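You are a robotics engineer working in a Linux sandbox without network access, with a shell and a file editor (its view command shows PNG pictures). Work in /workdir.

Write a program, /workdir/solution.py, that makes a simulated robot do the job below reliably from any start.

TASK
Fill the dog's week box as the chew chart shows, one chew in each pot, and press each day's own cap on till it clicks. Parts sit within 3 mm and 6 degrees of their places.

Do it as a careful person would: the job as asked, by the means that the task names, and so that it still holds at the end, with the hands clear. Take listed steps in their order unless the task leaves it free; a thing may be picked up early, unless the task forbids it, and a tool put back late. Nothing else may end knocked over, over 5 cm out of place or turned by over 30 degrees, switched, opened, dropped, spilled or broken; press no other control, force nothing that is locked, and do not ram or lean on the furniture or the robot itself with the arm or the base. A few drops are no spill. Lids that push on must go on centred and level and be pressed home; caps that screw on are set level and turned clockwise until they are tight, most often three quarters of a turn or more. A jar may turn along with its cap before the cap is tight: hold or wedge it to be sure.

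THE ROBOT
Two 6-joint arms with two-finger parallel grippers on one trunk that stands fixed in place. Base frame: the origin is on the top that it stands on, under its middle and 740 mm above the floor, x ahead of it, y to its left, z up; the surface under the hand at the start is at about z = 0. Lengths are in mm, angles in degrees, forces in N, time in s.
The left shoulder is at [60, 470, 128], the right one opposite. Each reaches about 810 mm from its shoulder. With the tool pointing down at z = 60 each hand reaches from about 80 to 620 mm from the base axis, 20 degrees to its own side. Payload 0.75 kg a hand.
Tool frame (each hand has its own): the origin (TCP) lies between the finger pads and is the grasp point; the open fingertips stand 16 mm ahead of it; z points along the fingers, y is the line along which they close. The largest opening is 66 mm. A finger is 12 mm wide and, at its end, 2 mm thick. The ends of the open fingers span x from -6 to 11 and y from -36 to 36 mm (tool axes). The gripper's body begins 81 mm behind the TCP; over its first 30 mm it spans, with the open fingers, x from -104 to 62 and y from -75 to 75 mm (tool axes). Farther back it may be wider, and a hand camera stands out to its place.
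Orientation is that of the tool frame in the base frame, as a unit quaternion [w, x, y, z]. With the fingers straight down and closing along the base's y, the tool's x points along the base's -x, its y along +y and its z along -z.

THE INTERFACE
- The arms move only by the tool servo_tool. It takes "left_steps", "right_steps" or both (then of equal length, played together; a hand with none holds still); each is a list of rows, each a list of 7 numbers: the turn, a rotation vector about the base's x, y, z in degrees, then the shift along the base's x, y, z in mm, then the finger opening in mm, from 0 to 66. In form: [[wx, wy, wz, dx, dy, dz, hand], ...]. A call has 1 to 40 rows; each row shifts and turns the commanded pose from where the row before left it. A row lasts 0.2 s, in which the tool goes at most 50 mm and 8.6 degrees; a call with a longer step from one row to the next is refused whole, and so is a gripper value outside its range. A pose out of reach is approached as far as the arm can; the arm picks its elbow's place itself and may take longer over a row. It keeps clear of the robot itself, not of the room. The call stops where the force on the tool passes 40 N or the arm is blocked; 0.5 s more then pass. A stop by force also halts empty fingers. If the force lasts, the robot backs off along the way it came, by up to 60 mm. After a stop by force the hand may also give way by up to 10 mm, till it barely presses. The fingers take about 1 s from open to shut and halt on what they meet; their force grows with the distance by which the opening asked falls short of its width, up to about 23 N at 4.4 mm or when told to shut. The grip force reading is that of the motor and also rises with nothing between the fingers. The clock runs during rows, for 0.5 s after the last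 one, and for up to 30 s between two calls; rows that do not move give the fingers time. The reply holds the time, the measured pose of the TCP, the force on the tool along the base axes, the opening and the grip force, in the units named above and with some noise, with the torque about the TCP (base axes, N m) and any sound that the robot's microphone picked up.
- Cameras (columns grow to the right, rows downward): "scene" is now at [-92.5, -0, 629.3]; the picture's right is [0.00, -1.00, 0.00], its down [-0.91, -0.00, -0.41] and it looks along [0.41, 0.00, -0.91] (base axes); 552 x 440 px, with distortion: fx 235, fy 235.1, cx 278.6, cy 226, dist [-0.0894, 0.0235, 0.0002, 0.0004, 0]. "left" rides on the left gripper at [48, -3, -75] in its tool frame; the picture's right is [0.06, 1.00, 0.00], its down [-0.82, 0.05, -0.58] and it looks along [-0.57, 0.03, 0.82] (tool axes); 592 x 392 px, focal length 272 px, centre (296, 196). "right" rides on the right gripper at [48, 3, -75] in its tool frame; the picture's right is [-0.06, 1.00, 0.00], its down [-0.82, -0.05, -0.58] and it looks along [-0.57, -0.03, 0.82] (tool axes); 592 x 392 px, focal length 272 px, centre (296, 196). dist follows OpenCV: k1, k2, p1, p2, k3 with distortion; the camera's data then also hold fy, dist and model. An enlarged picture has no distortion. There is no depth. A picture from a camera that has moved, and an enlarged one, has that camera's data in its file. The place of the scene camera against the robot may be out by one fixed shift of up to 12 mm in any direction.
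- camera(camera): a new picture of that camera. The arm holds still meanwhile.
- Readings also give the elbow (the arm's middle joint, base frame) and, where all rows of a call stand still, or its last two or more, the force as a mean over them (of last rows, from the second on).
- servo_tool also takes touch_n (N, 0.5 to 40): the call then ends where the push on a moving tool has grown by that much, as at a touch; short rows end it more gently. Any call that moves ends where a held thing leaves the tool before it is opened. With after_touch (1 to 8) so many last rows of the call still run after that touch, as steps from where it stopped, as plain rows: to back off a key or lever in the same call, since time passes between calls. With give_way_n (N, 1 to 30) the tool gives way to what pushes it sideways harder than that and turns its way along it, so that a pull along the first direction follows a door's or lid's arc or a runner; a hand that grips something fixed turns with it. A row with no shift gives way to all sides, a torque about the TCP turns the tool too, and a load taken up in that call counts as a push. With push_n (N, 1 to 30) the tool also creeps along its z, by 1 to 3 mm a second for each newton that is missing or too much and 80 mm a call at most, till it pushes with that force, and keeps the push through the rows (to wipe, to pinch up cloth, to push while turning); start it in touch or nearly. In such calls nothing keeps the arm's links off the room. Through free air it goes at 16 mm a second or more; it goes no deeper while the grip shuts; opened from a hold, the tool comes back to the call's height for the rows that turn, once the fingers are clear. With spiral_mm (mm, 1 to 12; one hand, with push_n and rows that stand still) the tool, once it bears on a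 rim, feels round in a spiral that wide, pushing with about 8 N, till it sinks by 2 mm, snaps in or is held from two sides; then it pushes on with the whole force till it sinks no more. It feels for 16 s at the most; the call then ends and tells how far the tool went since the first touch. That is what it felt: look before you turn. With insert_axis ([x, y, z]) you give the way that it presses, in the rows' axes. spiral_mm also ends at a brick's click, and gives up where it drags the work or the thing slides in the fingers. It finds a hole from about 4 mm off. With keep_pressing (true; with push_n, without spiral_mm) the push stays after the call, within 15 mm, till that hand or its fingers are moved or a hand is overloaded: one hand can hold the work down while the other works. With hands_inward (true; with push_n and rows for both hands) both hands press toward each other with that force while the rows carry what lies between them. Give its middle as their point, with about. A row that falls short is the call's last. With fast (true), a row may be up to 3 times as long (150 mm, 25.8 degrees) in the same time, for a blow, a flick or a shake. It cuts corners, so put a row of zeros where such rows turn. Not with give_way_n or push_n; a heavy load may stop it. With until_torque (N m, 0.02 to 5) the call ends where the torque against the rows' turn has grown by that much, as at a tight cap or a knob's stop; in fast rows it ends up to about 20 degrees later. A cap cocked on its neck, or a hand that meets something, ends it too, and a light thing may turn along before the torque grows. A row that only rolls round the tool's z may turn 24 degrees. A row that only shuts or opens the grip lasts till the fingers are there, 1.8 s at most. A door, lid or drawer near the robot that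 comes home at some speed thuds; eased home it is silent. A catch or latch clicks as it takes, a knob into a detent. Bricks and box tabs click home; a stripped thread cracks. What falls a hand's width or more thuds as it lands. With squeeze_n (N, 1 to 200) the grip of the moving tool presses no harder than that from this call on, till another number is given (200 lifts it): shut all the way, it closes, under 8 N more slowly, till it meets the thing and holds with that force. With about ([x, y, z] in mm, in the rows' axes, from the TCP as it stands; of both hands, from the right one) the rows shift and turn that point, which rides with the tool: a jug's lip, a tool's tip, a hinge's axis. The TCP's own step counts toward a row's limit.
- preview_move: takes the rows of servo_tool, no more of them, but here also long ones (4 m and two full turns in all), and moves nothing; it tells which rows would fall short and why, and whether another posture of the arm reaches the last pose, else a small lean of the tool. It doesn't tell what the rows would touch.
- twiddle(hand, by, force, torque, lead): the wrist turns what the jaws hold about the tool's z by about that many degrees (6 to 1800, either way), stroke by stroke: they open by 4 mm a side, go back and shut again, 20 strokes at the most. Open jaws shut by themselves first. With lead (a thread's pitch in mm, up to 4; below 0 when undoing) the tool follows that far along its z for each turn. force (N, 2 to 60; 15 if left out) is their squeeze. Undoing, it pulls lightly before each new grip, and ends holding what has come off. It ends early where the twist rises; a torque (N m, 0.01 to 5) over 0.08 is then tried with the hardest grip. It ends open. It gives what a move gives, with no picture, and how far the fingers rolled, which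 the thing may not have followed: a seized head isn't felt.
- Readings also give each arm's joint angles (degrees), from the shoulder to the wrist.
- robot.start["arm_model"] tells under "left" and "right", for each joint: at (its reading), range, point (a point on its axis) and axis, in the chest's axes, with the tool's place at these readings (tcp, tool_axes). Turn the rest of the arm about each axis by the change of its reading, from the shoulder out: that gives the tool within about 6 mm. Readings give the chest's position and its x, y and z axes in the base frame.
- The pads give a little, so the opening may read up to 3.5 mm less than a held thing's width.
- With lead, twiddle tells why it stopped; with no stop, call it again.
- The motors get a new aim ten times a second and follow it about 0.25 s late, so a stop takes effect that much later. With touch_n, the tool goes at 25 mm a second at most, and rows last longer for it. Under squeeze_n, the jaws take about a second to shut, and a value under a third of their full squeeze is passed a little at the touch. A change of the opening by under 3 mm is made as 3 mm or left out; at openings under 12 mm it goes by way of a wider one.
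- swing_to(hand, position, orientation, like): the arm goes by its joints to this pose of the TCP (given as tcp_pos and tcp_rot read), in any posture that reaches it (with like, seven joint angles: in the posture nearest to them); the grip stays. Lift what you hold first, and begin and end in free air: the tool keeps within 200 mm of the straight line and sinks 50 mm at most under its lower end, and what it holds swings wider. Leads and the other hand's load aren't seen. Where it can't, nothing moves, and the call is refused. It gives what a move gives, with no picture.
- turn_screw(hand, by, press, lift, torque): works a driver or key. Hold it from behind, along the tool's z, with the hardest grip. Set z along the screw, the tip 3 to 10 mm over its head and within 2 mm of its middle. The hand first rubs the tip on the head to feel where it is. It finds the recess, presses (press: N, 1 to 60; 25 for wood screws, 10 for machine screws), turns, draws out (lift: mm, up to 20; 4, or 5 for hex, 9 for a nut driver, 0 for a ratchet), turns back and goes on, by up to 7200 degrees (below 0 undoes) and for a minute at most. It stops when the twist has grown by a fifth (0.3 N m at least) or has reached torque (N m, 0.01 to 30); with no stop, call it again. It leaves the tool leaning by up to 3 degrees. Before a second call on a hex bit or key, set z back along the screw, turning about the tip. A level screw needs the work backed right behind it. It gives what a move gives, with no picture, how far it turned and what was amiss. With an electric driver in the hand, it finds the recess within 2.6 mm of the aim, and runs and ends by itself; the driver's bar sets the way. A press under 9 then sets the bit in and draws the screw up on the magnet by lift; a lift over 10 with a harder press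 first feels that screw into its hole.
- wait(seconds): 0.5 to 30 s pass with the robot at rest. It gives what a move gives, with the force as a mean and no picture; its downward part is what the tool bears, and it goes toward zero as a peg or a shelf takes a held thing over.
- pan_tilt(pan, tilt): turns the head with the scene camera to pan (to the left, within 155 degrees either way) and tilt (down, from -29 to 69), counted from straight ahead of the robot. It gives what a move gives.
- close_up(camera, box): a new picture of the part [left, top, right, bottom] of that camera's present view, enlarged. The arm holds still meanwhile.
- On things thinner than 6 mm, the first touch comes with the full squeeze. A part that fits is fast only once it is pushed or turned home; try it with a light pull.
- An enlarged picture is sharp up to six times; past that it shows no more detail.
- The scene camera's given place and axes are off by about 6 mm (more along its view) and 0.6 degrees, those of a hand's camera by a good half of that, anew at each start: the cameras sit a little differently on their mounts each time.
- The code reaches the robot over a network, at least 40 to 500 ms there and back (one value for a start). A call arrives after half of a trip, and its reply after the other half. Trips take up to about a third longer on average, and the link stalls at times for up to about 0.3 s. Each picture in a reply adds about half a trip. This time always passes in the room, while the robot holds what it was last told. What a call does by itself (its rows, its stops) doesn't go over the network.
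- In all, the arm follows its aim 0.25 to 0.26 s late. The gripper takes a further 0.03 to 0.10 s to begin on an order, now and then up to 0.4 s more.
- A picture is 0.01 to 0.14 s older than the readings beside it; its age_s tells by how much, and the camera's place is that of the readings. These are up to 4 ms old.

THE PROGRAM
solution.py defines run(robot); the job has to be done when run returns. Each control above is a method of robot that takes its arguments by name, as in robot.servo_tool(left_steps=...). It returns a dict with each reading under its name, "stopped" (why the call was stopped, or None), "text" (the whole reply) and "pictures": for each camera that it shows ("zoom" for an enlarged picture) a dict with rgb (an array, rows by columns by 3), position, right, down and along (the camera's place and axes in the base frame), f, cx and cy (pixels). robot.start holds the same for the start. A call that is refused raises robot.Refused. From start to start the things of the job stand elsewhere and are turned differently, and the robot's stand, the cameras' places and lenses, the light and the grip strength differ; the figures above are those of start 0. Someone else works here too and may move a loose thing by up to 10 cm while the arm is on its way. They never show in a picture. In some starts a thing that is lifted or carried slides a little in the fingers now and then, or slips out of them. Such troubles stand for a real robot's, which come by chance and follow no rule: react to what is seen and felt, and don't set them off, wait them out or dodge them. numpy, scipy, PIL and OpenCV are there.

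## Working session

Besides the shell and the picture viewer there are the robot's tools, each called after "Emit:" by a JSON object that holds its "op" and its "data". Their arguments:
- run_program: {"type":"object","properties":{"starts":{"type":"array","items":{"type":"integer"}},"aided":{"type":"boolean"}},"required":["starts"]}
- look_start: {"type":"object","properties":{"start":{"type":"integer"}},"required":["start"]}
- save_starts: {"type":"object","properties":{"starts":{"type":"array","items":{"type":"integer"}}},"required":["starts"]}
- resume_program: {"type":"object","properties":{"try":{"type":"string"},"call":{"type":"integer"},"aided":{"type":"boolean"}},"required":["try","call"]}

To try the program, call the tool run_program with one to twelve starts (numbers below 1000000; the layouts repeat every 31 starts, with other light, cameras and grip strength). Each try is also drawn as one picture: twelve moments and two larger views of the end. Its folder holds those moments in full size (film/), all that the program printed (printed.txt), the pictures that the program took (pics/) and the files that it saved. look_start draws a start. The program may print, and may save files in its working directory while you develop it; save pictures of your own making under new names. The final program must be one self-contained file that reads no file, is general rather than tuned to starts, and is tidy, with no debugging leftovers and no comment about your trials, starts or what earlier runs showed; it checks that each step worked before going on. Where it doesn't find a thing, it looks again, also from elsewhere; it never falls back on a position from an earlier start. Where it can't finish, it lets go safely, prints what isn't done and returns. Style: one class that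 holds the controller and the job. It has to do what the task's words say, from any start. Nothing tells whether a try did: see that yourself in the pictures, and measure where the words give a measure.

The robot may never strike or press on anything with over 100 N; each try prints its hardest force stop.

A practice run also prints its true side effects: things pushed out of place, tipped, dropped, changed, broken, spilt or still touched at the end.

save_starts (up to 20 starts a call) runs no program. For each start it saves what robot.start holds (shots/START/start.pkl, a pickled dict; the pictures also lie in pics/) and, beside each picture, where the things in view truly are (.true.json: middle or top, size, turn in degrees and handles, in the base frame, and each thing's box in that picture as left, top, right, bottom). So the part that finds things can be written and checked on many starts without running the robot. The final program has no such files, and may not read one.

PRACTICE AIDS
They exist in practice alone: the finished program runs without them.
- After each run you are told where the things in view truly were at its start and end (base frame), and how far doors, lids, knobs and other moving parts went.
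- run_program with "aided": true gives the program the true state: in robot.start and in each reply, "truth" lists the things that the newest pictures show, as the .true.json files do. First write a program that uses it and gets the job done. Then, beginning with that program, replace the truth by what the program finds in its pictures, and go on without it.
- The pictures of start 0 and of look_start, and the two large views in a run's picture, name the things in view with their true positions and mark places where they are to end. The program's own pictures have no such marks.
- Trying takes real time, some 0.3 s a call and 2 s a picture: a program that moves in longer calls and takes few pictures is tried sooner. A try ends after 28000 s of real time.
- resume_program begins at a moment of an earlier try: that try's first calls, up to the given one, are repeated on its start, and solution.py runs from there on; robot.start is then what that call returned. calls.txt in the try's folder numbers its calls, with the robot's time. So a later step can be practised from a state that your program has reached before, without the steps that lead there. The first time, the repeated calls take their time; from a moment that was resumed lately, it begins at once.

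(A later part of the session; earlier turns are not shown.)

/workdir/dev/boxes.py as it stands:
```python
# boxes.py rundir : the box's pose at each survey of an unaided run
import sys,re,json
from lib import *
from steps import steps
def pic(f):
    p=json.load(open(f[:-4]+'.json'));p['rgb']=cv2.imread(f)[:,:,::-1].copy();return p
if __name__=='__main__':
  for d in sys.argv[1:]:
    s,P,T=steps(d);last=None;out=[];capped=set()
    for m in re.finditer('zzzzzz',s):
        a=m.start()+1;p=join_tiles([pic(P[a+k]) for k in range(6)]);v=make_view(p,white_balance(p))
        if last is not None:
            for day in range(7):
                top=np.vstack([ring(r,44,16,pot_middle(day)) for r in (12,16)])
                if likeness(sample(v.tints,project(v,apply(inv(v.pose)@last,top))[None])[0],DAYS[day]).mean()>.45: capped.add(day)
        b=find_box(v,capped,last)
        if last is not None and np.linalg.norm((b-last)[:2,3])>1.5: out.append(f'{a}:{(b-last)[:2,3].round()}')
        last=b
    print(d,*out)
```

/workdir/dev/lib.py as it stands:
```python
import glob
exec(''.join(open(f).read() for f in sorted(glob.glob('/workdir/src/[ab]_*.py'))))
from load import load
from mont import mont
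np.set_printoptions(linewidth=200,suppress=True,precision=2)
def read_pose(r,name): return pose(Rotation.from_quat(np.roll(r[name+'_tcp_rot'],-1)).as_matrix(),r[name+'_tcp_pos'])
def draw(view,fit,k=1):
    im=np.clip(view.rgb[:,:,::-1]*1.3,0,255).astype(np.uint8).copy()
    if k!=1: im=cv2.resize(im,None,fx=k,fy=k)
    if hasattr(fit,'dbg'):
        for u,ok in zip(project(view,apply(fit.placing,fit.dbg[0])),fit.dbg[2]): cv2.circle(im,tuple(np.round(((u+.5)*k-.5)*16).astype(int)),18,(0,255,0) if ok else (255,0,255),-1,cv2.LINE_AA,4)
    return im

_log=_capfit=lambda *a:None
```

Emit:
{"op": "run_program", "data": {"starts": [224,225,228,229,230,231,232,208,65,100,66,58], "aided": true}}

```text
start 224: the program ran to its end; ended at 666 s after 402 calls; force stops 0; side effects: none; picture: runs/028_start224/film.png
truly, at the start (base frame, mm): week box middle [252.0, -60.0, 18.0], turned 80.0 degrees; flea chew middle [290.0, 297.0, 12.0], turned -95.0 degrees; joint chew middle [324.0, 266.0, 12.0], turned -70.0 degrees; skin chew middle [293.0, 352.0, 12.0], turned -45.0 degrees; joint chew middle [328.0, 322.0, 12.0], turned -20.0 degrees; joint chew middle [359.0, 241.0, 12.0], turned 5.0 degrees; skin chew middle [283.0, 242.0, 12.0], turned 30.0 degrees; joint chew middle [369.0, 340.0, 12.0], turned 55.0 degrees; sunday cap middle [412.0, -552.0, 8.0], turned -17.0 degrees; monday cap middle [435.0, -429.0, 8.0], turned -13.0 degrees; tuesday cap middle [115.0, -66.0, 8.0], turned -150.0 degrees; wednesday cap middle [285.0, -420.0, 8.0], turned 116.0 degrees; thursday cap middle [382.0, -195.0, 8.0], turned 149.0 degrees; friday cap middle [385.0, -89.0, 8.0], turned 161.0 degrees; saturday cap middle [79.0, -299.0, 8.0], turned 141.0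 degrees; chew chart middle [536.0, -85.0, 133.0], turned -89.0 degrees
truly, at the end (base frame, mm): week box middle [252.0, -58.0, 18.0], turned 80.0 degrees; flea chew middle [216.0, -192.0, 22.0], turned -161.0 degrees; joint chew middle [240.0, -55.0, 22.0], turned -94.0 degrees; skin chew middle [257.0, 34.0, 22.0], turned -71.0 degrees; joint chew middle [265.0, 80.0, 22.0], turned -63.0 degrees; joint chew middle [225.0, -147.0, 22.0], turned -78.0 degrees; skin chew middle [233.0, -100.0, 22.0], turned -71.0 degrees; joint chew middle [249.0, -11.0, 22.0], turned -17.0 degrees; sunday cap middle [412.0, -552.0, 8.0], turned -17.0 degrees; monday cap middle [435.0, -429.0, 8.0], turned -13.0 degrees; tuesday cap middle [115.0, -66.0, 8.0], turned -150.0 degrees; wednesday cap middle [285.0, -420.0, 8.0], turned 116.0 degrees; thursday cap middle [382.0, -195.0, 8.0], turned 149.0 degrees; friday cap middle [385.0, -89.0, 8.0], turned 161.0 degrees; saturday cap middle [79.0, -299.0, 8.0], turned 141.0 degrees; chew dish middle [326.0, 294.0, 6.0], turned -95.0 degrees
Not done: sunday's cap, monday's cap, tuesday's cap, wednesday's cap, thursday's cap, friday's cap, saturday's cap.

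start 225: the program ran to its end; ended at 767 s after 451 calls; force stops 0; side effects: none; picture: runs/028_start225/film.png
truly, at the start (base frame, mm): week box middle [284.0, -73.0, 18.0], turned -95.0 degrees; flea chew middle [227.0, 224.0, 12.0], turned -72.0 degrees; joint chew middle [271.0, 209.0, 12.0], turned -47.0 degrees; skin chew middle [208.0, 275.0, 12.0], turned -22.0 degrees; joint chew middle [252.0, 262.0, 12.0], turned 3.0 degrees; joint chew middle [313.0, 200.0, 12.0], turned 28.0 degrees; skin chew middle [243.0, 171.0, 12.0], turned 53.0 degrees; joint chew middle [282.0, 295.0, 12.0], turned 78.0 degrees; sunday cap middle [159.0, 56.0, 8.0], turned 94.0 degrees; monday cap middle [405.0, -116.0, 8.0], turned 171.0 degrees; tuesday cap middle [269.0, -340.0, 8.0], turned 49.0 degrees; wednesday cap middle [407.0, -248.0, 8.0], turned 89.0 degrees; thursday cap middle [111.0, -251.0, 8.0], turned 114.0 degrees; friday cap middle [479.0, -396.0, 8.0], turned -113.0 degrees; saturday cap middle [161.0, -90.0, 8.0], turned -134.0 degrees; chew dish middle [261.0, 235.0, 6.0], turned -72.0 degrees
truly, at the end (base frame, mm): week box middle [284.0, -73.0, 18.0], turned -94.0 degrees; flea chew middle [306.0, 63.0, 22.0], turned -109.0 degrees; joint chew middle [303.0, 18.0, 22.0], turned -67.0 degrees; skin chew middle [288.0, -166.0, 22.0], turned -124.0 degrees; joint chew middle [293.0, -119.0, 22.0], turned -14.0 degrees; joint chew middle [285.0, -211.0, 22.0], turned -56.0 degrees; skin chew middle [299.0, -27.0, 22.0], turned 115.0 degrees; joint chew middle [295.0, -74.0, 22.0], turned 0.0 degrees; sunday cap middle [159.0, 56.0, 8.0], turned 94.0 degrees; monday cap middle [405.0, -116.0, 8.0], turned 171.0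 degrees; tuesday cap middle [269.0, -340.0, 8.0], turned 49.0 degrees; wednesday cap middle [407.0, -248.0, 8.0], turned 89.0 degrees; thursday cap middle [111.0, -251.0, 8.0], turned 114.0 degrees; friday cap middle [479.0, -396.0, 8.0], turned -113.0 degrees; saturday cap middle [161.0, -90.0, 8.0], turned -134.0 degrees; chew dish middle [261.0, 235.0, 6.0], turned -72.0 degrees
Not done: sunday's cap, monday's cap, tuesday's cap, wednesday's cap, thursday's cap, friday's cap, saturday's cap.

start 228: the program ran to its end; ended at 619 s after 371 calls; force stops 0; side effects: none; picture: runs/028_start228/film.png
truly, at the start (base frame, mm): week box middle [283.0, 198.0, 18.0], turned 171.0 degrees; flea chew middle [295.0, 447.0, 12.0], turned -73.0 degrees; joint chew middle [338.0, 431.0, 12.0], turned -48.0 degrees; skin chew middle [277.0, 499.0, 12.0], turned -23.0 degrees; joint chew middle [321.0, 484.0, 12.0], turned 2.0 degrees; joint chew middle [380.0, 421.0, 12.0], turned 27.0 degrees; skin chew middle [309.0, 394.0, 12.0], turned 52.0 degrees; joint chew middle [352.0, 517.0, 12.0], turned 77.0 degrees; sunday cap middle [328.0, -237.0, 8.0], turned 129.0 degrees; monday cap middle [257.0, -157.0, 8.0], turned -141.0 degrees; tuesday cap middle [244.0, 14.0, 8.0], turned -48.0 degrees; wednesday cap middle [93.0, -246.0, 8.0], turned 163.0 degrees; thursday cap middle [417.0, 50.0, 8.0], turned -82.0 degrees; friday cap middle [566.0, -200.0, 8.0], turned 140.0 degrees; saturday cap middle [461.0, -102.0, 8.0], turned -143.0 degrees; chew dish middle [329.0, 458.0, 6.0], turned -73.0 degrees
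truly, at the end (base frame, mm): week box middle [284.0, 195.0, 18.0], turned 171.0 degrees; flea chew middle [419.0, 162.0, 22.0], turned -99.0 degrees; joint chew middle [375.0, 169.0, 22.0], turned -74.0 degrees; skin chew middle [193.0, 198.0, 22.0], turned -57.0 degrees; joint chew middle [283.0, 184.0, 22.0], turned -48.0 degrees; joint chew middle [238.0, 192.0, 22.0], turned -31.0 degrees; joint chew middle [146.0, 205.0, 22.0], turned 10.0 degrees; sunday cap middle [328.0, -237.0, 8.0], turned 129.0 degrees; monday cap middle [257.0, -157.0, 8.0], turned -141.0 degrees; tuesday cap middle [244.0, 14.0, 8.0], turned -48.0 degrees; wednesday cap middle [93.0, -246.0, 8.0], turned 163.0 degrees; thursday cap middle [417.0, 50.0, 8.0], turned -82.0 degrees; friday cap middle [566.0, -200.0, 8.0], turned 140.0 degrees; saturday cap middle [461.0, -102.0, 8.0], turned -143.0 degrees; chew dish middle [329.0, 458.0, 6.0], turned -73.0 degrees; filter tray middle [395.0, -955.0, 12.0], turned 0.0 degrees
Not done: sunday's cap, monday's cap, tuesday's cap, wednesday's cap, thursday's cap, friday's cap, saturday's cap.

start 229: the program ran to its end; ended at 948 s after 485 calls; force stops 0; side effects: none; picture: runs/028_start229/film.png
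truly, at the start (base frame, mm): week box middle [394.0, -124.0, 18.0], turned 86.0 degrees; flea chew middle [158.0, 299.0, 12.0], turned -126.0 degrees; joint chew middle [171.0, 255.0, 12.0], turned -101.0 degrees; skin chew middle [189.0, 345.0, 12.0], turned -76.0 degrees; joint chew middle [203.0, 301.0, 12.0], turned -51.0 degrees; joint chew middle [188.0, 215.0, 12.0], turned -26.0 degrees; skin chew middle [124.0, 256.0, 12.0], turned -1.0 degrees; joint chew middle [248.0, 296.0, 12.0], turned 24.0 degrees; sunday cap middle [245.0, -48.0, 8.0], turned -37.0 degrees; monday cap middle [591.0, -301.0, 8.0], turned 150.0 degrees; tuesday cap middle [255.0, -193.0, 8.0], turned -131.0 degrees; wednesday cap middle [434.0, -351.0, 8.0], turned 133.0 degrees; thursday cap middle [256.0, -342.0, 8.0], turned -56.0 degrees; friday cap middle [182.0, -132.0, 8.0], turned -107.0 degrees; saturday cap middle [104.0, -342.0, 8.0], turned -4.0 degrees; chew dish middle [187.0, 278.0, 6.0], turned -126.0 degrees
truly, at the end (base frame, mm): week box middle [394.0, -123.0, 18.0], turned 86.0 degrees; flea chew middle [373.0, -261.0, 22.0], turned 175.0 degrees; joint chew middle [385.0, -77.0, 22.0], turned -118.0 degrees; skin chew middle [388.0, -31.0, 22.0], turned 160.0 degrees; joint chew middle [391.0, 15.0, 22.0], turned -70.0 degrees; joint chew middle [377.0, -214.0, 22.0], turned -73.0 degrees; skin chew middle [378.0, -168.0, 22.0], turned -4.0 degrees; joint chew middle [382.0, -122.0, 22.0], turned -26.0 degrees; sunday cap middle [245.0, -48.0, 8.0], turned -37.0 degrees; monday cap middle [591.0, -301.0, 8.0], turned 150.0 degrees; tuesday cap middle [255.0, -193.0, 8.0], turned -131.0 degrees; wednesday cap middle [434.0, -351.0, 8.0], turned 133.0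 degrees; thursday cap middle [256.0, -342.0, 8.0], turned -56.0 degrees; friday cap middle [182.0, -132.0, 8.0], turned -107.0 degrees; saturday cap middle [104.0, -342.0, 8.0], turned -4.0 degrees; chew dish middle [187.0, 278.0, 6.0], turned -126.0 degrees
Trying again: the skin chew is not where it was.
Not done: sunday's cap, monday's cap, tuesday's cap, wednesday's cap, thursday's cap, friday's cap, saturday's cap.

start 230: the program ran to its end; ended at 777 s after 414 calls; force stops 0; side effects: none; picture: runs/028_start230/film.png
truly, at the start (base frame, mm): week box middle [332.0, -46.0, 18.0], turned 101.0 degrees; flea chew middle [146.0, 282.0, 12.0], turned -99.0 degrees; joint chew middle [178.0, 249.0, 12.0], turned -74.0 degrees; skin chew middle [152.0, 337.0, 12.0], turned -49.0 degrees; joint chew middle [186.0, 304.0, 12.0], turned -24.0 degrees; joint chew middle [212.0, 222.0, 12.0], turned 1.0 degrees; skin chew middle [136.0, 228.0, 12.0], turned 26.0 degrees; joint chew middle [228.0, 320.0, 12.0], turned 51.0 degrees; sunday cap middle [29.0, -336.0, 8.0], turned -6.0 degrees; monday cap middle [202.0, -363.0, 8.0], turned -5.0 degrees; tuesday cap middle [175.0, -113.0, 8.0], turned -16.0 degrees; wednesday cap middle [486.0, -404.0, 8.0], turned -80.0 degrees; thursday cap middle [276.0, -318.0, 8.0], turned 5.0 degrees; friday cap middle [347.0, -302.0, 8.0], turned 175.0 degrees; saturday cap middle [387.0, -460.0, 8.0], turned -160.0 degrees; chew chart middle [591.0, 30.0, 133.0], turned -105.0 degrees
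truly, at the end (base frame, mm): week box middle [332.0, -46.0, 18.0], turned 101.0 degrees; flea chew middle [347.0, -184.0, 22.0], turned -170.0 degrees; joint chew middle [321.0, -49.0, 22.0], turned -72.0 degrees; skin chew middle [303.0, 41.0, 22.0], turned -65.0 degrees; joint chew middle [295.0, 88.0, 22.0], turned -42.0 degrees; joint chew middle [339.0, -139.0, 22.0], turned -75.0 degrees; skin chew middle [330.0, -93.0, 22.0], turned 116.0 degrees; joint chew middle [312.0, -3.0, 22.0], turned 3.0 degrees; sunday cap middle [29.0, -336.0, 8.0], turned -6.0 degrees; monday cap middle [202.0, -363.0, 8.0], turned -5.0 degrees; tuesday cap middle [175.0, -113.0, 8.0], turned -16.0 degrees; wednesday cap middle [486.0, -404.0, 8.0], turned -80.0 degrees; thursday cap middle [276.0, -318.0, 8.0], turned 5.0 degrees; friday cap middle [347.0, -302.0, 8.0], turned 175.0 degrees; saturday cap middle [387.0, -460.0, 8.0], turned -160.0 degrees; chew dish middle [182.0, 277.0, 6.0], turned -99.0 degrees
Not done: sunday's cap, monday's cap, tuesday's cap, wednesday's cap, thursday's cap, friday's cap, saturday's cap.

start 231: the program ran to its end; ended at 782 s after 432 calls; force stops 0; side effects: none; picture: runs/028_start231/film.png
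truly, at the start (base frame, mm): week box middle [328.0, -33.0, 18.0], turned -93.0 degrees; flea chew middle [205.0, 302.0, 12.0], turned -118.0 degrees; joint chew middle [224.0, 260.0, 12.0], turned -93.0 degrees; skin chew middle [229.0, 352.0, 12.0], turned -68.0 degrees; joint chew middle [250.0, 310.0, 12.0], turned -43.0 degrees; joint chew middle [246.0, 223.0, 12.0], turned -18.0 degrees; skin chew middle [177.0, 255.0, 12.0], turned 7.0 degrees; joint chew middle [295.0, 311.0, 12.0], turned 32.0 degrees; sunday cap middle [461.0, 0.0, 8.0], turned 170.0 degrees; monday cap middle [248.0, -414.0, 8.0], turned 59.0 degrees; tuesday cap middle [329.0, -371.0, 8.0], turned 160.0 degrees; wednesday cap middle [402.0, -324.0, 8.0], turned 46.0 degrees; thursday cap middle [163.0, -22.0, 8.0], turned -75.0 degrees; friday cap middle [459.0, -138.0, 8.0], turned 28.0 degrees; saturday cap middle [301.0, -267.0, 8.0], turned -131.0 degrees; chew dish middle [237.0, 285.0, 6.0], turned -118.0 degrees
truly, at the end (base frame, mm): week box middle [329.0, -34.0, 18.0], turned -93.0 degrees; flea chew middle [348.0, 103.0, 22.0], turned -108.0 degrees; joint chew middle [341.0, -34.0, 22.0], turned -99.0 degrees; skin chew middle [345.0, 9.0, 22.0], turned -65.0 degrees; joint chew middle [347.0, 57.0, 22.0], turned -75.0 degrees; joint chew middle [332.0, -172.0, 22.0], turned -56.0 degrees; skin chew middle [334.0, -125.0, 22.0], turned -124.0 degrees; joint chew middle [339.0, -80.0, 22.0], turned -31.0 degrees; sunday cap middle [461.0, 0.0, 8.0], turned 170.0 degrees; monday cap middle [248.0, -414.0, 8.0], turned 59.0 degrees; tuesday cap middle [329.0, -371.0, 8.0], turned 160.0 degrees; wednesday cap middle [402.0, -324.0, 8.0], turned 46.0 degrees; thursday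 cap middle [163.0, -22.0, 8.0], turned -75.0 degrees; friday cap middle [459.0, -138.0, 8.0], turned 28.0 degrees; saturday cap middle [301.0, -267.0, 8.0], turned -131.0 degrees; chew dish middle [237.0, 285.0, 6.0], turned -118.0 degrees
Trying again: the joint chew is not where it was.
Not done: sunday's cap, monday's cap, tuesday's cap, wednesday's cap, thursday's cap, friday's cap, saturday's cap.

start 232: the program ran to its end; ended at 754 s after 441 calls; force stops 0; side effects: none; picture: runs/028_start232/film.png
truly, at the start (base frame, mm): week box middle [330.0, -37.0, 18.0], turned 91.0 degrees; flea chew middle [171.0, 274.0, 12.0], turned -81.0 degrees; joint chew middle [212.0, 252.0, 12.0], turned -56.0 degrees; skin chew middle [160.0, 328.0, 12.0], turned -31.0 degrees; joint chew middle [202.0, 307.0, 12.0], turned -6.0 degrees; joint chew middle [252.0, 237.0, 12.0], turned 19.0 degrees; skin chew middle [178.0, 219.0, 12.0], turned 44.0 degrees; joint chew middle [237.0, 335.0, 12.0], turned 69.0 degrees; sunday cap middle [206.0, 64.0, 8.0], turned -7.0 degrees; monday cap middle [290.0, -381.0, 8.0], turned -175.0 degrees; tuesday cap middle [169.0, -374.0, 8.0], turned -146.0 degrees; wednesday cap middle [167.0, -558.0, 8.0], turned 23.0 degrees; thursday cap middle [170.0, -37.0, 8.0], turned 171.0 degrees; friday cap middle [580.0, -309.0, 8.0], turned 20.0 degrees; saturday cap middle [184.0, -126.0, 8.0], turned 50.0 degrees; chew dish middle [207.0, 280.0, 6.0], turned -81.0 degrees
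truly, at the end (base frame, mm): week box middle [330.0, -37.0, 18.0], turned 91.0 degrees; flea chew middle [321.0, -175.0, 22.0], turned -74.0 degrees; joint chew middle [320.0, -37.0, 22.0], turned -52.0 degrees; skin chew middle [317.0, 54.0, 22.0], turned -59.0 degrees; joint chew middle [316.0, 99.0, 22.0], turned -21.0 degrees; joint chew middle [321.0, -128.0, 22.0], turned 8.0 degrees; skin chew middle [319.0, -83.0, 22.0], turned 1.0 degrees; joint chew middle [317.0, 8.0, 22.0], turned 9.0 degrees; sunday cap middle [206.0, 64.0, 8.0], turned -7.0 degrees; monday cap middle [290.0, -381.0, 8.0], turned -175.0 degrees; tuesday cap middle [169.0, -374.0, 8.0], turned -146.0 degrees; wednesday cap middle [167.0, -558.0, 8.0], turned 23.0 degrees; thursday cap middle [170.0, -37.0, 8.0], turned 171.0 degrees; friday cap middle [580.0, -309.0, 8.0], turned 20.0 degrees; saturday cap middle [184.0, -126.0, 8.0], turned 50.0 degrees; chew dish middle [207.0, 280.0, 6.0], turned -81.0 degrees
Not done: sunday's cap, monday's cap, tuesday's cap, wednesday's cap, thursday's cap, friday's cap, saturday's cap.

start 208: the program ran to its end; ended at 799 s after 406 calls; force stops 0; side effects: none; picture: runs/028_start208/film.png
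truly, at the start (base frame, mm): week box middle [300.0, 67.0, 18.0], turned -83.0 degrees; flea chew middle [224.0, 372.0, 12.0], turned -93.0 degrees; joint chew middle [259.0, 342.0, 12.0], turned -68.0 degrees; skin chew middle [225.0, 427.0, 12.0], turned -43.0 degrees; joint chew middle [261.0, 398.0, 12.0], turned -18.0 degrees; joint chew middle [294.0, 318.0, 12.0], turned 7.0 degrees; skin chew middle [218.0, 317.0, 12.0], turned 32.0 degrees; joint chew middle [301.0, 418.0, 12.0], turned 57.0 degrees; sunday cap middle [349.0, -215.0, 8.0], turned 81.0 degrees; monday cap middle [283.0, -324.0, 8.0], turned 5.0 degrees; tuesday cap middle [193.0, -424.0, 8.0], turned 160.0 degrees; wednesday cap middle [158.0, -225.0, 8.0], turned -38.0 degrees; thursday cap middle [266.0, -173.0, 8.0], turned -9.0 degrees; friday cap middle [77.0, -43.0, 8.0], turned 4.0 degrees; saturday cap middle [172.0, 1.0, 8.0], turned -157.0 degrees; chew chart middle [542.0, -15.0, 133.0], turned -77.0 degrees
truly, at the end (base frame, mm): week box middle [301.0, 66.0, 18.0], turned -83.0 degrees; flea chew middle [296.0, 204.0, 22.0], turned -99.0 degrees; joint chew middle [313.0, 67.0, 22.0], turned -91.0 degrees; skin chew middle [307.0, 113.0, 22.0], turned -55.0 degrees; joint chew middle [302.0, 159.0, 22.0], turned -75.0 degrees; joint chew middle [328.0, -68.0, 22.0], turned -61.0 degrees; skin chew middle [323.0, -23.0, 22.0], turned -9.0 degrees; joint chew middle [318.0, 21.0, 22.0], turned 1.0 degrees; sunday cap middle [349.0, -215.0, 8.0], turned 81.0 degrees; monday cap middle [283.0, -324.0, 8.0], turned 5.0 degrees; tuesday cap middle [193.0, -424.0, 8.0], turned 160.0 degrees; wednesday cap middle [158.0, -225.0, 8.0], turned -38.0 degrees; thursday cap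 middle [266.0, -173.0, 8.0], turned -9.0 degrees; friday cap middle [77.0, -43.0, 8.0], turned 4.0 degrees; saturday cap middle [172.0, 1.0, 8.0], turned -157.0 degrees; chew dish middle [259.0, 370.0, 6.0], turned -93.0 degrees
Not done: sunday's cap, monday's cap, tuesday's cap, wednesday's cap, thursday's cap, friday's cap, saturday's cap.

start 65: the program ran to its end; ended at 538 s after 355 calls; force stops 0; side effects: none; picture: runs/028_start65/film.png
truly, at the start (base frame, mm): week box middle [299.0, 76.0, 18.0], turned -89.0 degrees; flea chew middle [228.0, 442.0, 12.0], turned -79.0 degrees; joint chew middle [270.0, 422.0, 12.0], turned -54.0 degrees; skin chew middle [216.0, 496.0, 12.0], turned -29.0 degrees; joint chew middle [258.0, 476.0, 12.0], turned -4.0 degrees; joint chew middle [310.0, 407.0, 12.0], turned 21.0 degrees; skin chew middle [237.0, 388.0, 12.0], turned 46.0 degrees; joint chew middle [293.0, 505.0, 12.0], turned 71.0 degrees; sunday cap middle [316.0, -238.0, 8.0], turned -49.0 degrees; monday cap middle [263.0, -339.0, 8.0], turned 10.0 degrees; tuesday cap middle [425.0, 31.0, 8.0], turned -161.0 degrees; wednesday cap middle [585.0, -221.0, 8.0], turned 160.0 degrees; thursday cap middle [142.0, -111.0, 8.0], turned -22.0 degrees; friday cap middle [489.0, -135.0, 8.0], turned 77.0 degrees; saturday cap middle [154.0, 23.0, 8.0], turned 68.0 degrees; chew dish middle [264.0, 449.0, 6.0], turned -79.0 degrees
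truly, at the end (base frame, mm): week box middle [299.0, 76.0, 18.0], turned -89.0 degrees; flea chew middle [310.0, 214.0, 22.0], turned -105.0 degrees; joint chew middle [311.0, 77.0, 22.0], turned -98.0 degrees; skin chew middle [311.0, 122.0, 22.0], turned -120.0 degrees; joint chew middle [310.0, 168.0, 22.0], turned -81.0 degrees; joint chew middle [315.0, -67.0, 22.0], turned -38.0 degrees; skin chew middle [311.0, -16.0, 22.0], turned 0.0 degrees; joint chew middle [312.0, 30.0, 22.0], turned -6.0 degrees; sunday cap middle [316.0, -238.0, 8.0], turned -49.0 degrees; monday cap middle [263.0, -339.0, 8.0], turned 10.0 degrees; tuesday cap middle [425.0, 31.0, 8.0], turned -161.0 degrees; wednesday cap middle [585.0, -221.0, 8.0], turned 160.0 degrees; thursday cap middle [142.0, -111.0, 8.0], turned -22.0 degrees; friday cap middle [489.0, -135.0, 8.0], turned 77.0 degrees; saturday cap middle [154.0, 23.0, 8.0], turned 68.0 degrees; chew dish middle [264.0, 449.0, 6.0], turned -79.0 degrees
Not done: sunday's cap, monday's cap, tuesday's cap, wednesday's cap, thursday's cap, friday's cap, saturday's cap.

start 100: the program ran to its end; ended at 701 s after 412 calls; force stops 0; side effects: none; picture: runs/028_start100/film.png
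truly, at the start (base frame, mm): week box middle [252.0, -60.0, 18.0], turned 80.0 degrees; flea chew middle [290.0, 297.0, 12.0], turned -95.0 degrees; joint chew middle [324.0, 266.0, 12.0], turned -70.0 degrees; skin chew middle [293.0, 352.0, 12.0], turned -45.0 degrees; joint chew middle [328.0, 322.0, 12.0], turned -20.0 degrees; joint chew middle [359.0, 241.0, 12.0], turned 5.0 degrees; skin chew middle [283.0, 242.0, 12.0], turned 30.0 degrees; joint chew middle [369.0, 340.0, 12.0], turned 55.0 degrees; sunday cap middle [412.0, -552.0, 8.0], turned -17.0 degrees; monday cap middle [435.0, -429.0, 8.0], turned -13.0 degrees; tuesday cap middle [115.0, -66.0, 8.0], turned -150.0 degrees; wednesday cap middle [285.0, -420.0, 8.0], turned 116.0 degrees; thursday cap middle [382.0, -195.0, 8.0], turned 149.0 degrees; friday cap middle [385.0, -89.0, 8.0], turned 161.0 degrees; saturday cap middle [79.0, -299.0, 8.0], turned 141.0 degrees; chew chart middle [536.0, -85.0, 133.0], turned -89.0 degrees
truly, at the end (base frame, mm): week box middle [252.0, -59.0, 18.0], turned 80.0 degrees; flea chew middle [216.0, -193.0, 22.0], turned -161.0 degrees; joint chew middle [266.0, 78.0, 22.0], turned -124.0 degrees; skin chew middle [258.0, 33.0, 22.0], turned -70.0 degrees; joint chew middle [251.0, -10.0, 22.0], turned -60.0 degrees; joint chew middle [224.0, -147.0, 22.0], turned -79.0 degrees; skin chew middle [234.0, -103.0, 22.0], turned -75.0 degrees; joint chew middle [240.0, -58.0, 22.0], turned -16.0 degrees; sunday cap middle [412.0, -552.0, 8.0], turned -17.0 degrees; monday cap middle [435.0, -429.0, 8.0], turned -13.0 degrees; tuesday cap middle [115.0, -66.0, 8.0], turned -150.0 degrees; wednesday cap middle [285.0, -420.0, 8.0], turned 116.0 degrees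; thursday cap middle [382.0, -195.0, 8.0], turned 149.0 degrees; friday cap middle [385.0, -89.0, 8.0], turned 161.0 degrees; saturday cap middle [79.0, -299.0, 8.0], turned 141.0 degrees; chew dish middle [326.0, 294.0, 6.0], turned -95.0 degrees
Trying again: the joint chew is not where it was.
Not done: sunday's cap, monday's cap, tuesday's cap, wednesday's cap, thursday's cap, friday's cap, saturday's cap.

start 66: the program ran to its end; ended at 774 s after 456 calls; force stops 0; side effects: none; picture: runs/028_start66/film.png
truly, at the start (base frame, mm): week box middle [337.0, -49.0, 18.0], turned -89.0 degrees; flea chew middle [202.0, 271.0, 12.0], turned -58.0 degrees; joint chew middle [248.0, 266.0, 12.0], turned -33.0 degrees; skin chew middle [171.0, 317.0, 12.0], turned -8.0 degrees; joint chew middle [218.0, 314.0, 12.0], turned 17.0 degrees; joint chew middle [291.0, 267.0, 12.0], turned 42.0 degrees; skin chew middle [229.0, 223.0, 12.0], turned 67.0 degrees; joint chew middle [240.0, 353.0, 12.0], turned 92.0 degrees; sunday cap middle [439.0, -101.0, 8.0], turned -46.0 degrees; monday cap middle [212.0, -114.0, 8.0], turned 29.0 degrees; tuesday cap middle [212.0, -446.0, 8.0], turned -23.0 degrees; wednesday cap middle [586.0, -386.0, 8.0], turned -37.0 degrees; thursday cap middle [44.0, -187.0, 8.0], turned 124.0 degrees; friday cap middle [200.0, -216.0, 8.0], turned 152.0 degrees; saturday cap middle [215.0, -37.0, 8.0], turned -78.0 degrees; chew chart middle [593.0, -86.0, 133.0], turned -93.0 degrees
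truly, at the end (base frame, mm): week box middle [337.0, -48.0, 18.0], turned -89.0 degrees; flea chew middle [350.0, 92.0, 22.0], turned -104.0 degrees; joint chew middle [349.0, -94.0, 22.0], turned -125.0 degrees; skin chew middle [348.0, -3.0, 22.0], turned 0.0 degrees; joint chew middle [347.0, -49.0, 22.0], turned 82.0 degrees; joint chew middle [350.0, -186.0, 22.0], turned -64.0 degrees; skin chew middle [349.0, -140.0, 22.0], turned 61.0 degrees; joint chew middle [348.0, 43.0, 22.0], turned 31.0 degrees; sunday cap middle [439.0, -101.0, 8.0], turned -46.0 degrees; monday cap middle [212.0, -114.0, 8.0], turned 29.0 degrees; tuesday cap middle [212.0, -446.0, 8.0], turned -23.0 degrees; wednesday cap middle [586.0, -386.0, 8.0], turned -37.0 degrees; thursday cap middle [44.0, -187.0, 8.0], turned 124.0 degrees; friday cap middle [200.0, -216.0, 8.0], turned 152.0 degrees; saturday cap middle [215.0, -37.0, 8.0], turned -78.0 degrees; chew dish middle [233.0, 290.0, 6.0], turned -58.0 degrees
Trying again: the joint chew is not where it was.
Not done: sunday's cap, monday's cap, tuesday's cap, wednesday's cap, thursday's cap, friday's cap, saturday's cap.

start 58: the program ran to its end; ended at 812 s after 492 calls; force stops 0; side effects: none; picture: runs/028_start58/film.png
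truly, at the start (base frame, mm): week box middle [321.0, -81.0, 18.0], turned -84.0 degrees; flea chew middle [179.0, 264.0, 12.0], turned -124.0 degrees; joint chew middle [194.0, 220.0, 12.0], turned -99.0 degrees; skin chew middle [208.0, 310.0, 12.0], turned -74.0 degrees; joint chew middle [225.0, 267.0, 12.0], turned -49.0 degrees; joint chew middle [213.0, 181.0, 12.0], turned -24.0 degrees; skin chew middle [147.0, 219.0, 12.0], turned 1.0 degrees; joint chew middle [269.0, 263.0, 12.0], turned 26.0 degrees; sunday cap middle [272.0, -333.0, 8.0], turned 173.0 degrees; monday cap middle [172.0, -119.0, 8.0], turned 141.0 degrees; tuesday cap middle [170.0, -312.0, 8.0], turned 82.0 degrees; wednesday cap middle [488.0, -344.0, 8.0], turned -58.0 degrees; thursday cap middle [443.0, -258.0, 8.0], turned -49.0 degrees; friday cap middle [82.0, -150.0, 8.0], turned -126.0 degrees; saturday cap middle [447.0, -512.0, 8.0], turned 165.0 degrees; chew dish middle [209.0, 244.0, 6.0], turned -124.0 degrees
truly, at the end (base frame, mm): week box middle [321.0, -80.0, 18.0], turned -84.0 degrees; flea chew middle [318.0, 59.0, 22.0], turned -113.0 degrees; joint chew middle [322.0, 13.0, 22.0], turned -106.0 degrees; skin chew middle [344.0, -170.0, 22.0], turned -130.0 degrees; joint chew middle [333.0, -79.0, 22.0], turned -135.0 degrees; joint chew middle [348.0, -217.0, 22.0], turned -78.0 degrees; skin chew middle [328.0, -33.0, 22.0], turned -8.0 degrees; joint chew middle [339.0, -125.0, 22.0], turned -46.0 degrees; sunday cap middle [272.0, -333.0, 8.0], turned 173.0 degrees; monday cap middle [172.0, -119.0, 8.0], turned 141.0 degrees; tuesday cap middle [170.0, -312.0, 8.0], turned 82.0 degrees; wednesday cap middle [488.0, -344.0, 8.0], turned -58.0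 degrees; thursday cap middle [443.0, -258.0, 8.0], turned -49.0 degrees; friday cap middle [82.0, -150.0, 8.0], turned -126.0 degrees; saturday cap middle [447.0, -512.0, 8.0], turned 165.0 degrees; chew dish middle [209.0, 244.0, 6.0], turned -124.0 degrees
Trying again: the skin chew is not where it was.
Not done: sunday's cap, monday's cap, tuesday's cap, wednesday's cap, thursday's cap, friday's cap, saturday's cap.
```

```bash
cd /workdir && cp final_b.py solution.py; grep -h "PROBED" runs/028_start*/dev.txt; grep -h PROBE runs/028_start224/dev.txt; grep "TROUBLE\|CRASH" runs/028_start*/dev.txt; for d in runs/028_start*; do echo $d; grep -A1 " tips " $d/dev.txt | grep -v '^--' | paste - - | cut -c1-200; done
```

```text
[43] PROBED 17 [-1.   -0.81 30.88] 17.1 lean -0.95
[65] PROBED 20.5 [-0.57 -0.62 41.21] 20.3 lean 10.52
[42] PROBED 17 [ 0.45  0.97 40.61] 16.9 lean 1.4
[75] PROBED 20.5 [-0.63 -2.3  39.1 ] 20.8 lean 0.23
[34] PROBED 17 [-2.39  1.54 33.75] 16.5 lean -1.46
[50] PROBED 20.5 [ 2.86 -1.25 39.21] 20.5 lean 11.36
[25] PROBED 17 [-0.1   0.58 39.31] 17.5 lean 0.67
[62] PROBED 20.5 [ 0.74 -0.67 32.97] 20.1 lean -0.48
[33] PROBED 17 [-1.31  1.35 33.76] 16.5 lean 1.37
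[56] PROBED 20.5 [ 0.52  1.64 38.13] 20.2 lean 0.36
[35] PROBED 17 [-0.76 -0.29 38.91] 16.8 lean 0.41
[58] PROBED 20.5 [ 1.4  -1.34 32.98] 19.8 lean 13.01
[39] PROBED 17 [-0.95  0.19 32.18] 17.5 lean -0.03
[65] PROBED 20.5 [-2.73  1.49 39.07] 20.8 lean 0.5
[34] PROBED 17 [ 2.8   1.88 39.98] 16.6 lean 1.98
[60] PROBED 20.5 [-1.73  2.25 39.86] 20.9 lean 2.43
[39] PROBED 17 [ 0.88 -1.01 36.88] 17.3 lean 0.61
[66] PROBED 20.5 [ 0.72  1.1  38.57] 20.9 lean 0.49
[38] PROBED 17 [ 1.32  2.29 38.28] 17.4 lean 0.6
[77] PROBED 20.5 [-0.13 -0.06 31.4 ] 20.4 lean -0.56
[30] PROBED 17 [ 1.59  1.3  41.41] 16.8 lean 1.23
[56] PROBED 20.5 [-0.5   0.63 36.39] 20.3 lean 20.5
[39] PROBED 17 [ 1.45  0.72 40.28] 17.4 lean 1.1
[63] PROBED 20.5 [-1.82  1.8  42.33] 20.6 lean 1.98
[27] PROBE 17 [ 0.13 -0.02 38.32] [-0.6, -1.6, -3.4] 16.7 lean 0.24
[28] PROBE 17 [-0.2   0.94 36.88] [0.1, 1.3, -1.6] 16.7 lean -0.05
[29] PROBE 17 [-0.7   1.52 36.37] [-1.9, -4.6, -4.5] 16.7 lean -0.4
[30] PROBE 17 [-1.71  1.97 35.17] [-1.3, -2.0, -3.5] 16.7 lean -0.81
[31] PROBE 17 [-2.11  2.14 34.44] [0.1, 1.1, -2.2] 16.7 lean -1.06
[32] PROBE 17 [-2.22  1.91 34.08] [0.2, 0.6, -3.4] 16.7 lean -1.22
[33] PROBE 17 [-2.63  1.49 33.74] [1.5, 1.9, 0.3] 16.5 lean -1.44
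[34] PROBED 17 [-2.39  1.54 33.75] 16.5 lean -1.46
[45] PROBE 20.5 [ 1.24  0.29 40.32] [-0.6, 1.9, -1.8] 20.5 lean 10.67
[46] PROBE 20.5 [ 1.8   0.52 39.27] [0.1, 4.4, -2.1] 20.5 lean 10.89
[47] PROBE 20.5 [ 2.49 -0.23 38.24] [5.7, 14.9, 1.7] 20.5 lean 11.09
[48] PROBE 20.5 [ 2.91 -0.86 38.73] [2.5, 6.0, 0.3] 20.5 lean 11.22
[49] PROBE 20.5 [ 3.09 -1.84 39.13] [2.3, 5.4, 1.2] 20.5 lean 11.35
[50] PROBED 20.5 [ 2.86 -1.25 39.21] 20.5 lean 11.36
runs/028_start100/dev.txt:[252] TROUBLE the joint chew is not where it was
runs/028_start229/dev.txt:[229] TROUBLE the skin chew is not where it was
runs/028_start231/dev.txt:[96] TROUBLE the joint chew is not where it was
runs/028_start58/dev.txt:[172] TROUBLE the skin chew is not where it was
runs/028_start66/dev.txt:[100] TROUBLE the joint chew is not where it was
runs/028_start100
[126] tips [ 0.44 -0.66 32.79] z 21.81 lean -0.28 w 15.1 flea right	[126] at release [ 0.47 -0.46 22.46]
[189] tips [-0.13 -0.21 33.94] z 21.11 lean -0.67 w 17.1 joint right	[189] at release [ 0.16 -0.11 21.91]
[236] tips [-0.35 -0.8  35.16] z 22.5 lean 20.05 w 15.9 skin left	[236] at release [ 0.09 -0.34 23.  ]
[283] tips [-0.66  0.37 35.47] z 23.79 lean 10.9 w 17.1 joint left	[283] at release [-0.65  0.16 24.86]
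[326] tips [ 0.99 -0.16 33.98] z 22.76 lean 0.24 w 17.1 joint left	[326] at release [ 0.36 -0.5  23.32]
[364] tips [-0.92 -0.71 32.96] z 22.15 lean -0.01 w 16.2 skin left	[364] at release [-0.07 -0.14 21.77]
[400] tips [ 0.43  0.65 33.95] z 23.47 lean 0.14 w 17.4 joint left	[400] at release [-0.55  0.15 23.53]
runs/028_start208
[115] tips [ 2.77  0.93 35.38] z 23.06 lean 20.3 w 17.2 joint left	[115] at release [-0.45  0.19 24.27]
[169] tips [ 0.27  0.12 33.65] z 22.5 lean 9.81 w 16.1 skin left	[169] at release [-0.23  0.21 23.06]
[220] tips [ 0.4   0.12 33.57] z 22.01 lean -0.22 w 17.0 joint left	[220] at release [ 0.49  0.39 22.76]
[254] tips [ 0.9  -0.25 34.43] z 20.64 lean -0.5 w 17.2 joint left	[254] at release [ 0.82  0.1  21.43]
[294] tips [ 1.19  0.22 33.32] z 20.71 lean -0.07 w 16.1 skin left	[294] at release [ 0.46  0.11 21.13]
[337] tips [ 0.94  0.   33.44] z 23.72 lean -1.1 w 17.0 joint left	[337] at release [-0.09 -0.19 23.02]
[394] tips [ 1.26  0.18 31.85] z 22.73 lean 0.11 w 15.3 flea left	[394] at release [ 1.28  0.56 22.53]
runs/028_start224
[115] tips [ 1.73 -0.02 32.55] z 21.39 lean -1.43 w 15.2 flea right	[115] at release [ 0.22  0.45 20.8 ]
[183] tips [ 1.05 -0.91 34.21] z 23.33 lean 0.01 w 17.3 joint right	[183] at release [-0.25 -0.53 23.53]
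[220] tips [ 0.76  0.55 35.52] z 24.36 lean 20.43 w 16.0 skin left	[220] at release [ 0.41  0.35 24.88]
[269] tips [-0.59  0.05 34.3 ] z 22.24 lean 9.75 w 17.3 joint left	[269] at release [ 1.01  0.92 23.44]
[309] tips [ 2.08  1.53 36.46] z 25.68 lean -0.27 w 17.3 joint left	[309] at release [-0.33  0.01 26.62]
[351] tips [ 0.33  0.41 33.25] z 22.17 lean -0.4 w 16.3 skin left	[351] at release [-0.19  0.05 22.88]
[390] tips [ 0.03  0.78 33.71] z 20.18 lean -0.64 w 17.3 joint left	[390] at release [ 0.01  0.63 20.56]
runs/028_start225
[125] tips [-0.47  0.52 32.66] z 22.15 lean -0.64 w 16.9 joint right	[125] at release [-0.02  0.42 21.55]
[192] tips [-0.45 -0.17 32.93] z 22.37 lean -1.21 w 16.0 skin right	[192] at release [ 0.49 -0.41 21.87]
[250] tips [-0.37 -0.15 33.71] z 22.86 lean -0.36 w 17.3 joint right	[250] at release [-0.48  0.07 23.6 ]
[306] tips [ 0.34  0.55 34.03] z 23.55 lean 20.46 w 16.9 joint left	[306] at release [-0.14 -0.02 22.42]
[351] tips [ 0.92  0.29 33.46] z 21.66 lean 9.82 w 16.0 skin left	[351] at release [-0.31  0.05 22.38]
[391] tips [-0.95 -0.45 33.36] z 22.82 lean 0.3 w 16.9 joint left	[391] at release [-0.27  0.19 22.7 ]
[439] tips [ 0.17 -1.22 32.66] z 21.57 lean -0.13 w 15.2 flea left	[439] at release [ 0.61 -0.85 22.59]
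runs/028_start228
[96] tips [ 0.44  0.09 34.49] z 22.88 lean -0.37 w 17.5 joint left	[96] at release [-0.42  0.84 23.47]
[144] tips [-1.18  1.88 34.87] z 22.92 lean -1.1 w 16.0 skin left	[144] at release [-0.58  0.69 24.12]
[190] tips [-1.13  1.19 34.86] z 24.59 lean -1.36 w 17.1 joint left	[190] at release [ 0.35 -0.46 24.59]
[231] tips [-0.18 -0.69 33.69] z 22.28 lean -1.15 w 16.9 joint left	[231] at release [-0.87 -0.57 22.5 ]
[268] tips [-0.35 -0.35 33.29] z 21.83 lean -0.54 w 16.2 skin left	[268] at release [-0.15 -0.62 22.35]
[307] tips [-1.65  0.89 35.91] z 24.27 lean 0.12 w 17.5 joint left	[307] at release [-1.2   0.5  26.59]
[358] tips [-0.73  0.07 32.72] z 21.81 lean 0.03 w 15.3 flea left	[358] at release [-0.6  -0.11 22.65]
runs/028_start229
[122] tips [ 0.76 -0.77 32.73] z 21.13 lean -0.53 w 15.0 flea right	[122] at release [-0.09  0.15 21.2 ]
[188] tips [ 0.3   0.17 33.73] z 22.27 lean -0.03 w 17.0 joint right	[188] at release [ 0.87 -0.2  22.95]
[269] tips [ 0.44  1.07 31.36] z 21.05 lean 0.81 w 16.2 skin right	[269] at release [ 0.57  0.99 20.12]
[331] tips [ 0.97 -0.24 33.98] z 22.7 lean -0.42 w 17.2 joint right	[331] at release [ 0.66  0.03 22.94]
[401] tips [ 0.57  0.26 33.94] z 21.86 lean -0.03 w 17.0 joint right	[401] at release [ 0.23  0.51 22.53]
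[437] tips [-0.47 -2.43 35.3 ] z 24.02 lean -19.72 w 16.0 skin left	[437] at release [-0.27 -0.21 25.06]
[473] tips [ 0.4   0.53 34.58] z 23.88 lean 11.2 w 17.2 joint left	[473] at release [-0.03 -0.05 23.87]
runs/028_start230
[122] tips [ 0.36  0.43 32.85] z 20.49 lean -0.23 w 15.1 flea right	[122] at release [ 0.12  0.54 21.46]
[180] tips [-0.42 -0.15 32.8 ] z 21.57 lean -1.41 w 17.2 joint right	[180] at release [-0.27 -0.41 21.21]
[227] tips [-2.05 -0.28 35.3 ] z 22.62 lean 20.53 w 16.2 skin left	[227] at release [-0.29 -0.32 23.57]
[274] tips [-0.53  0.44 40.27] z 22.79 lean 7.94 w 17.1 joint left	[274] at release [-1.37  0.02 28.56]
[316] tips [ 0.99  0.09 33.85] z 22.72 lean -1.57 w 17.2 joint left	[316] at release [-0.27 -0.25 22.87]
[357] tips [-0.14  0.29 33.29] z 23.02 lean 0.66 w 16.3 skin left	[357] at release [-0.83 -0.11 23.59]
[402] tips [ 0.65 -0.42 33.88] z 22.3 lean -0.47 w 17.2 joint left	[402] at release [ 0.46 -0.5  23.25]
runs/028_start231
[131] tips [-1.08  0.14 33.44] z 23.31 lean -0.23 w 17.2 joint right	[131] at release [-0.16 -0.09 22.96]
[190] tips [-1.54  0.31 33.16] z 22.94 lean 10.15 w 16.1 skin right	[190] at release [-0.6   0.07 22.99]
[235] tips [ 1.8   1.62 34.9 ] z 23.19 lean 20.5 w 17.0 joint left	[235] at release [ 0.21  0.7  23.71]
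[278] tips [ 1.27  0.72 34.39] z 22.45 lean 10.66 w 17.0 joint left	[278] at release [ 0.09  0.36 23.2 ]
[327] tips [ 1.19  1.61 34.23] z 22.17 lean -0.15 w 16.1 skin left	[327] at release [ 1.7   2.25 23.73]
[369] tips [-0.04  0.6  33.82] z 22.22 lean 0.09 w 17.0 joint left	[369] at release [ 0.28  0.96 23.18]
[420] tips [ 0.04  0.33 33.6 ] z 21.26 lean 0.84 w 15.2 flea left	[420] at release [ 0.08  0.78 22.77]
runs/028_start232
[132] tips [ 1.82 -0.93 32.73] z 21.62 lean -0.6 w 15.1 flea right	[132] at release [ 0.56 -0.2  21.16]
[199] tips [ 1.44 -0.73 34.39] z 22.23 lean 0.69 w 17.2 joint right	[199] at release [ 0.77 -0.49 23.04]
[242] tips [ 0.25  0.28 36.64] z 22.07 lean 21.6 w 16.1 skin left	[242] at release [-0.27 -0.31 23.25]
[284] tips [-0.38 -0.27 34.39] z 22.83 lean 11.06 w 17.2 joint left	[284] at release [-0.36 -0.48 22.9 ]
[323] tips [-0.31  0.11 34.33] z 22.54 lean 0.44 w 17.2 joint left	[323] at release [-0.73 -0.38 23.37]
[378] tips [-0.46  1.05 33.24] z 21.69 lean -0.1 w 15.8 skin left	[378] at release [-0.7   0.74 22.59]
[429] tips [-0.36  0.3  35.49] z 24.4 lean 0.63 w 17.2 joint left	[429] at release [-1.72 -0.47 25.59]
runs/028_start58
[131] tips [-0.21 -0.01 32.69] z 22.79 lean -0.74 w 17.4 joint right	[131] at release [ 0.24 -0.42 21.85]
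[210] tips [-1.63  1.19 33.44] z 23.02 lean 0.34 w 16.0 skin right	[210] at release [-0.25  0.   22.66]
[285] tips [ 0.49  0.62 32.73] z 22.48 lean -1.04 w 17.1 joint right	[285] at release [ 0.12  1.17 21.75]
[328] tips [ 0.58 -0.63 35.34] z 23.96 lean 21.35 w 17.1 joint left	[328] at release [ 0.26 -0.74 23.99]
[380] tips [ 0.33  0.66 33.78] z 22.46 lean 8.29 w 16.2 skin left	[380] at release [ 0.07  0.56 22.95]
[430] tips [-1.82 -1.76 33.29] z 23.36 lean 0.29 w 17.1 joint left	[430] at release [-0.94 -1.27 22.46]
[480] tips [-0.87  1.51 33.22] z 20.99 lean -1.01 w 15.1 flea left	[480] at release [-0.65  1.81 22.56]
runs/028_start65
[96] tips [ 3.52  2.47 36.72] z 19.81 lean 10.86 w 17.2 joint left	[96] at release [ 3.14  2.35 22.78]
[135] tips [ 0.5  -0.51 32.05] z 21.83 lean 0.19 w 16.0 skin left	[135] at release [ 0.49 -0.21 21.44]
[176] tips [-1.73 -1.13 35.91] z 23.92 lean 0.69 w 17.2 joint left	[176] at release [-0.06  0.09 25.04]
[219] tips [ 0.06 -0.32 33.59] z 21.65 lean -1.08 w 17.2 joint left	[219] at release [ 0.11 -0.13 22.22]
[268] tips [ 1.1   0.25 34.23] z 23.03 lean -9.72 w 16.0 skin left	[268] at release [ 0.67  0.41 23.26]
[306] tips [ 0.13 -0.61 33.35] z 22.7 lean -1.42 w 17.2 joint left	[306] at release [-0.09 -0.62 22.76]
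[343] tips [-0.68 -0.21 32.51] z 21.08 lean 0.47 w 14.8 flea left	[343] at release [-0.2   0.37 21.88]
runs/028_start66
[138] tips [-1.73  0.27 34.89] z 23.41 lean 20.02 w 17.3 joint right	[138] at release [-0.51 -0.22 23.11]
[204] tips [-2.    0.03 34.67] z 22.7 lean 0.38 w 16.2 skin right	[204] at release [-0.8  -0.34 23.8 ]
[267] tips [-2.05  0.92 35.73] z 23.83 lean 0.38 w 17.3 joint right	[267] at release [-0.02  0.11 24.64]
[305] tips [ 2.24  0.44 35.36] z 23.31 lean 21.48 w 17.4 joint left	[305] at release [ 0.27 -0.47 24.  ]
[355] tips [ 0.69 -0.49 35.02] z 22.99 lean 10.19 w 16.2 skin left	[355] at release [ 0.9  -0.05 24.12]
[394] tips [-0.02  0.15 34.31] z 22.85 lean 0.84 w 17.0 joint left	[394] at release [ 0.12  0.48 23.86]
[444] tips [-1.07  0.85 32.46] z 20.59 lean 1.29 w 15.4 flea left	[444] at release [-1.18  0.78 21.49]
```

```bash
cd /workdir && python3 dev/t_inpot.py runs/028_start* && cp dev/inpot.pkl dev/inpot28.pkl && cd dev && python3 t_inpot2.py inpot28.pkl
```

```text
83 offset pct [1.46 1.82 2.57 3.05 9.84] >3: 6 >2.5: 11
vs truth [ 0.07 -0.65] [0.97 0.98]
028_start66 63 6 [-8.75 -4.5 ] [-411.84 -114.54] 0.91
028_start231 60 6 [8.75 1.5 ] [-389.36 -106.59] 0.86
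028_start65 100 6 [5.25 3.  ] [5.26 2.2 ] 0.92
028_start231 331 2 [3.   2.25] [2.22 2.43] 0.94
028_start66 142 6 [-2.5   1.75] [0.  2.7] 0.94
028_start228 311 1 [-3.  -0.5] [-1.95  0.14] 0.92
028_start100 240 2 [-1.75 -2.25] [-0.46 -1.21] 0.94
028_start232 433 6 [-2.   -1.75] [-1.78  0.32] 0.89
all [1.2  0.34] [1.13 1.52]
left flea 5 [ 0.83 -0.16] [0.17 0.87]
left joint 34 [1.35 0.58] [1.11 0.79]
left skin 18 [1.43 0.64] [0.74 0.56]
right flea 5 [ 0.85 -0.42] [0.42 0.25]
right joint 16 [ 0.9  -0.18] [1.71 3.03]
right skin 5 [1.11 0.54] [0.49 0.34]
lean -40 6 61 [1.01 0.28] [1.04 1.72]
lean 6 16 12 [1.71 0.57] [1.47 0.6 ]
lean 16 40 10 [1.77 0.42] [0.7  0.76]
roll -0.3410411962736059 0.7622010265050738 0.06679440615009717
leave-one-out by run+arm [1.39 1.8 ]
[ 0  0  0  0  0  0  6 14 17 23 11  6  2  2  0  0  0]
[ 0  0  0  0  0  0  0  1  5 14 23 26  4  5  2  1  0]
pic-truth [0.89 0.17] [0.74 0.99] common sd [np.float64(0.84), np.float64(0.43)] truth sd [1.06 0.86]
```

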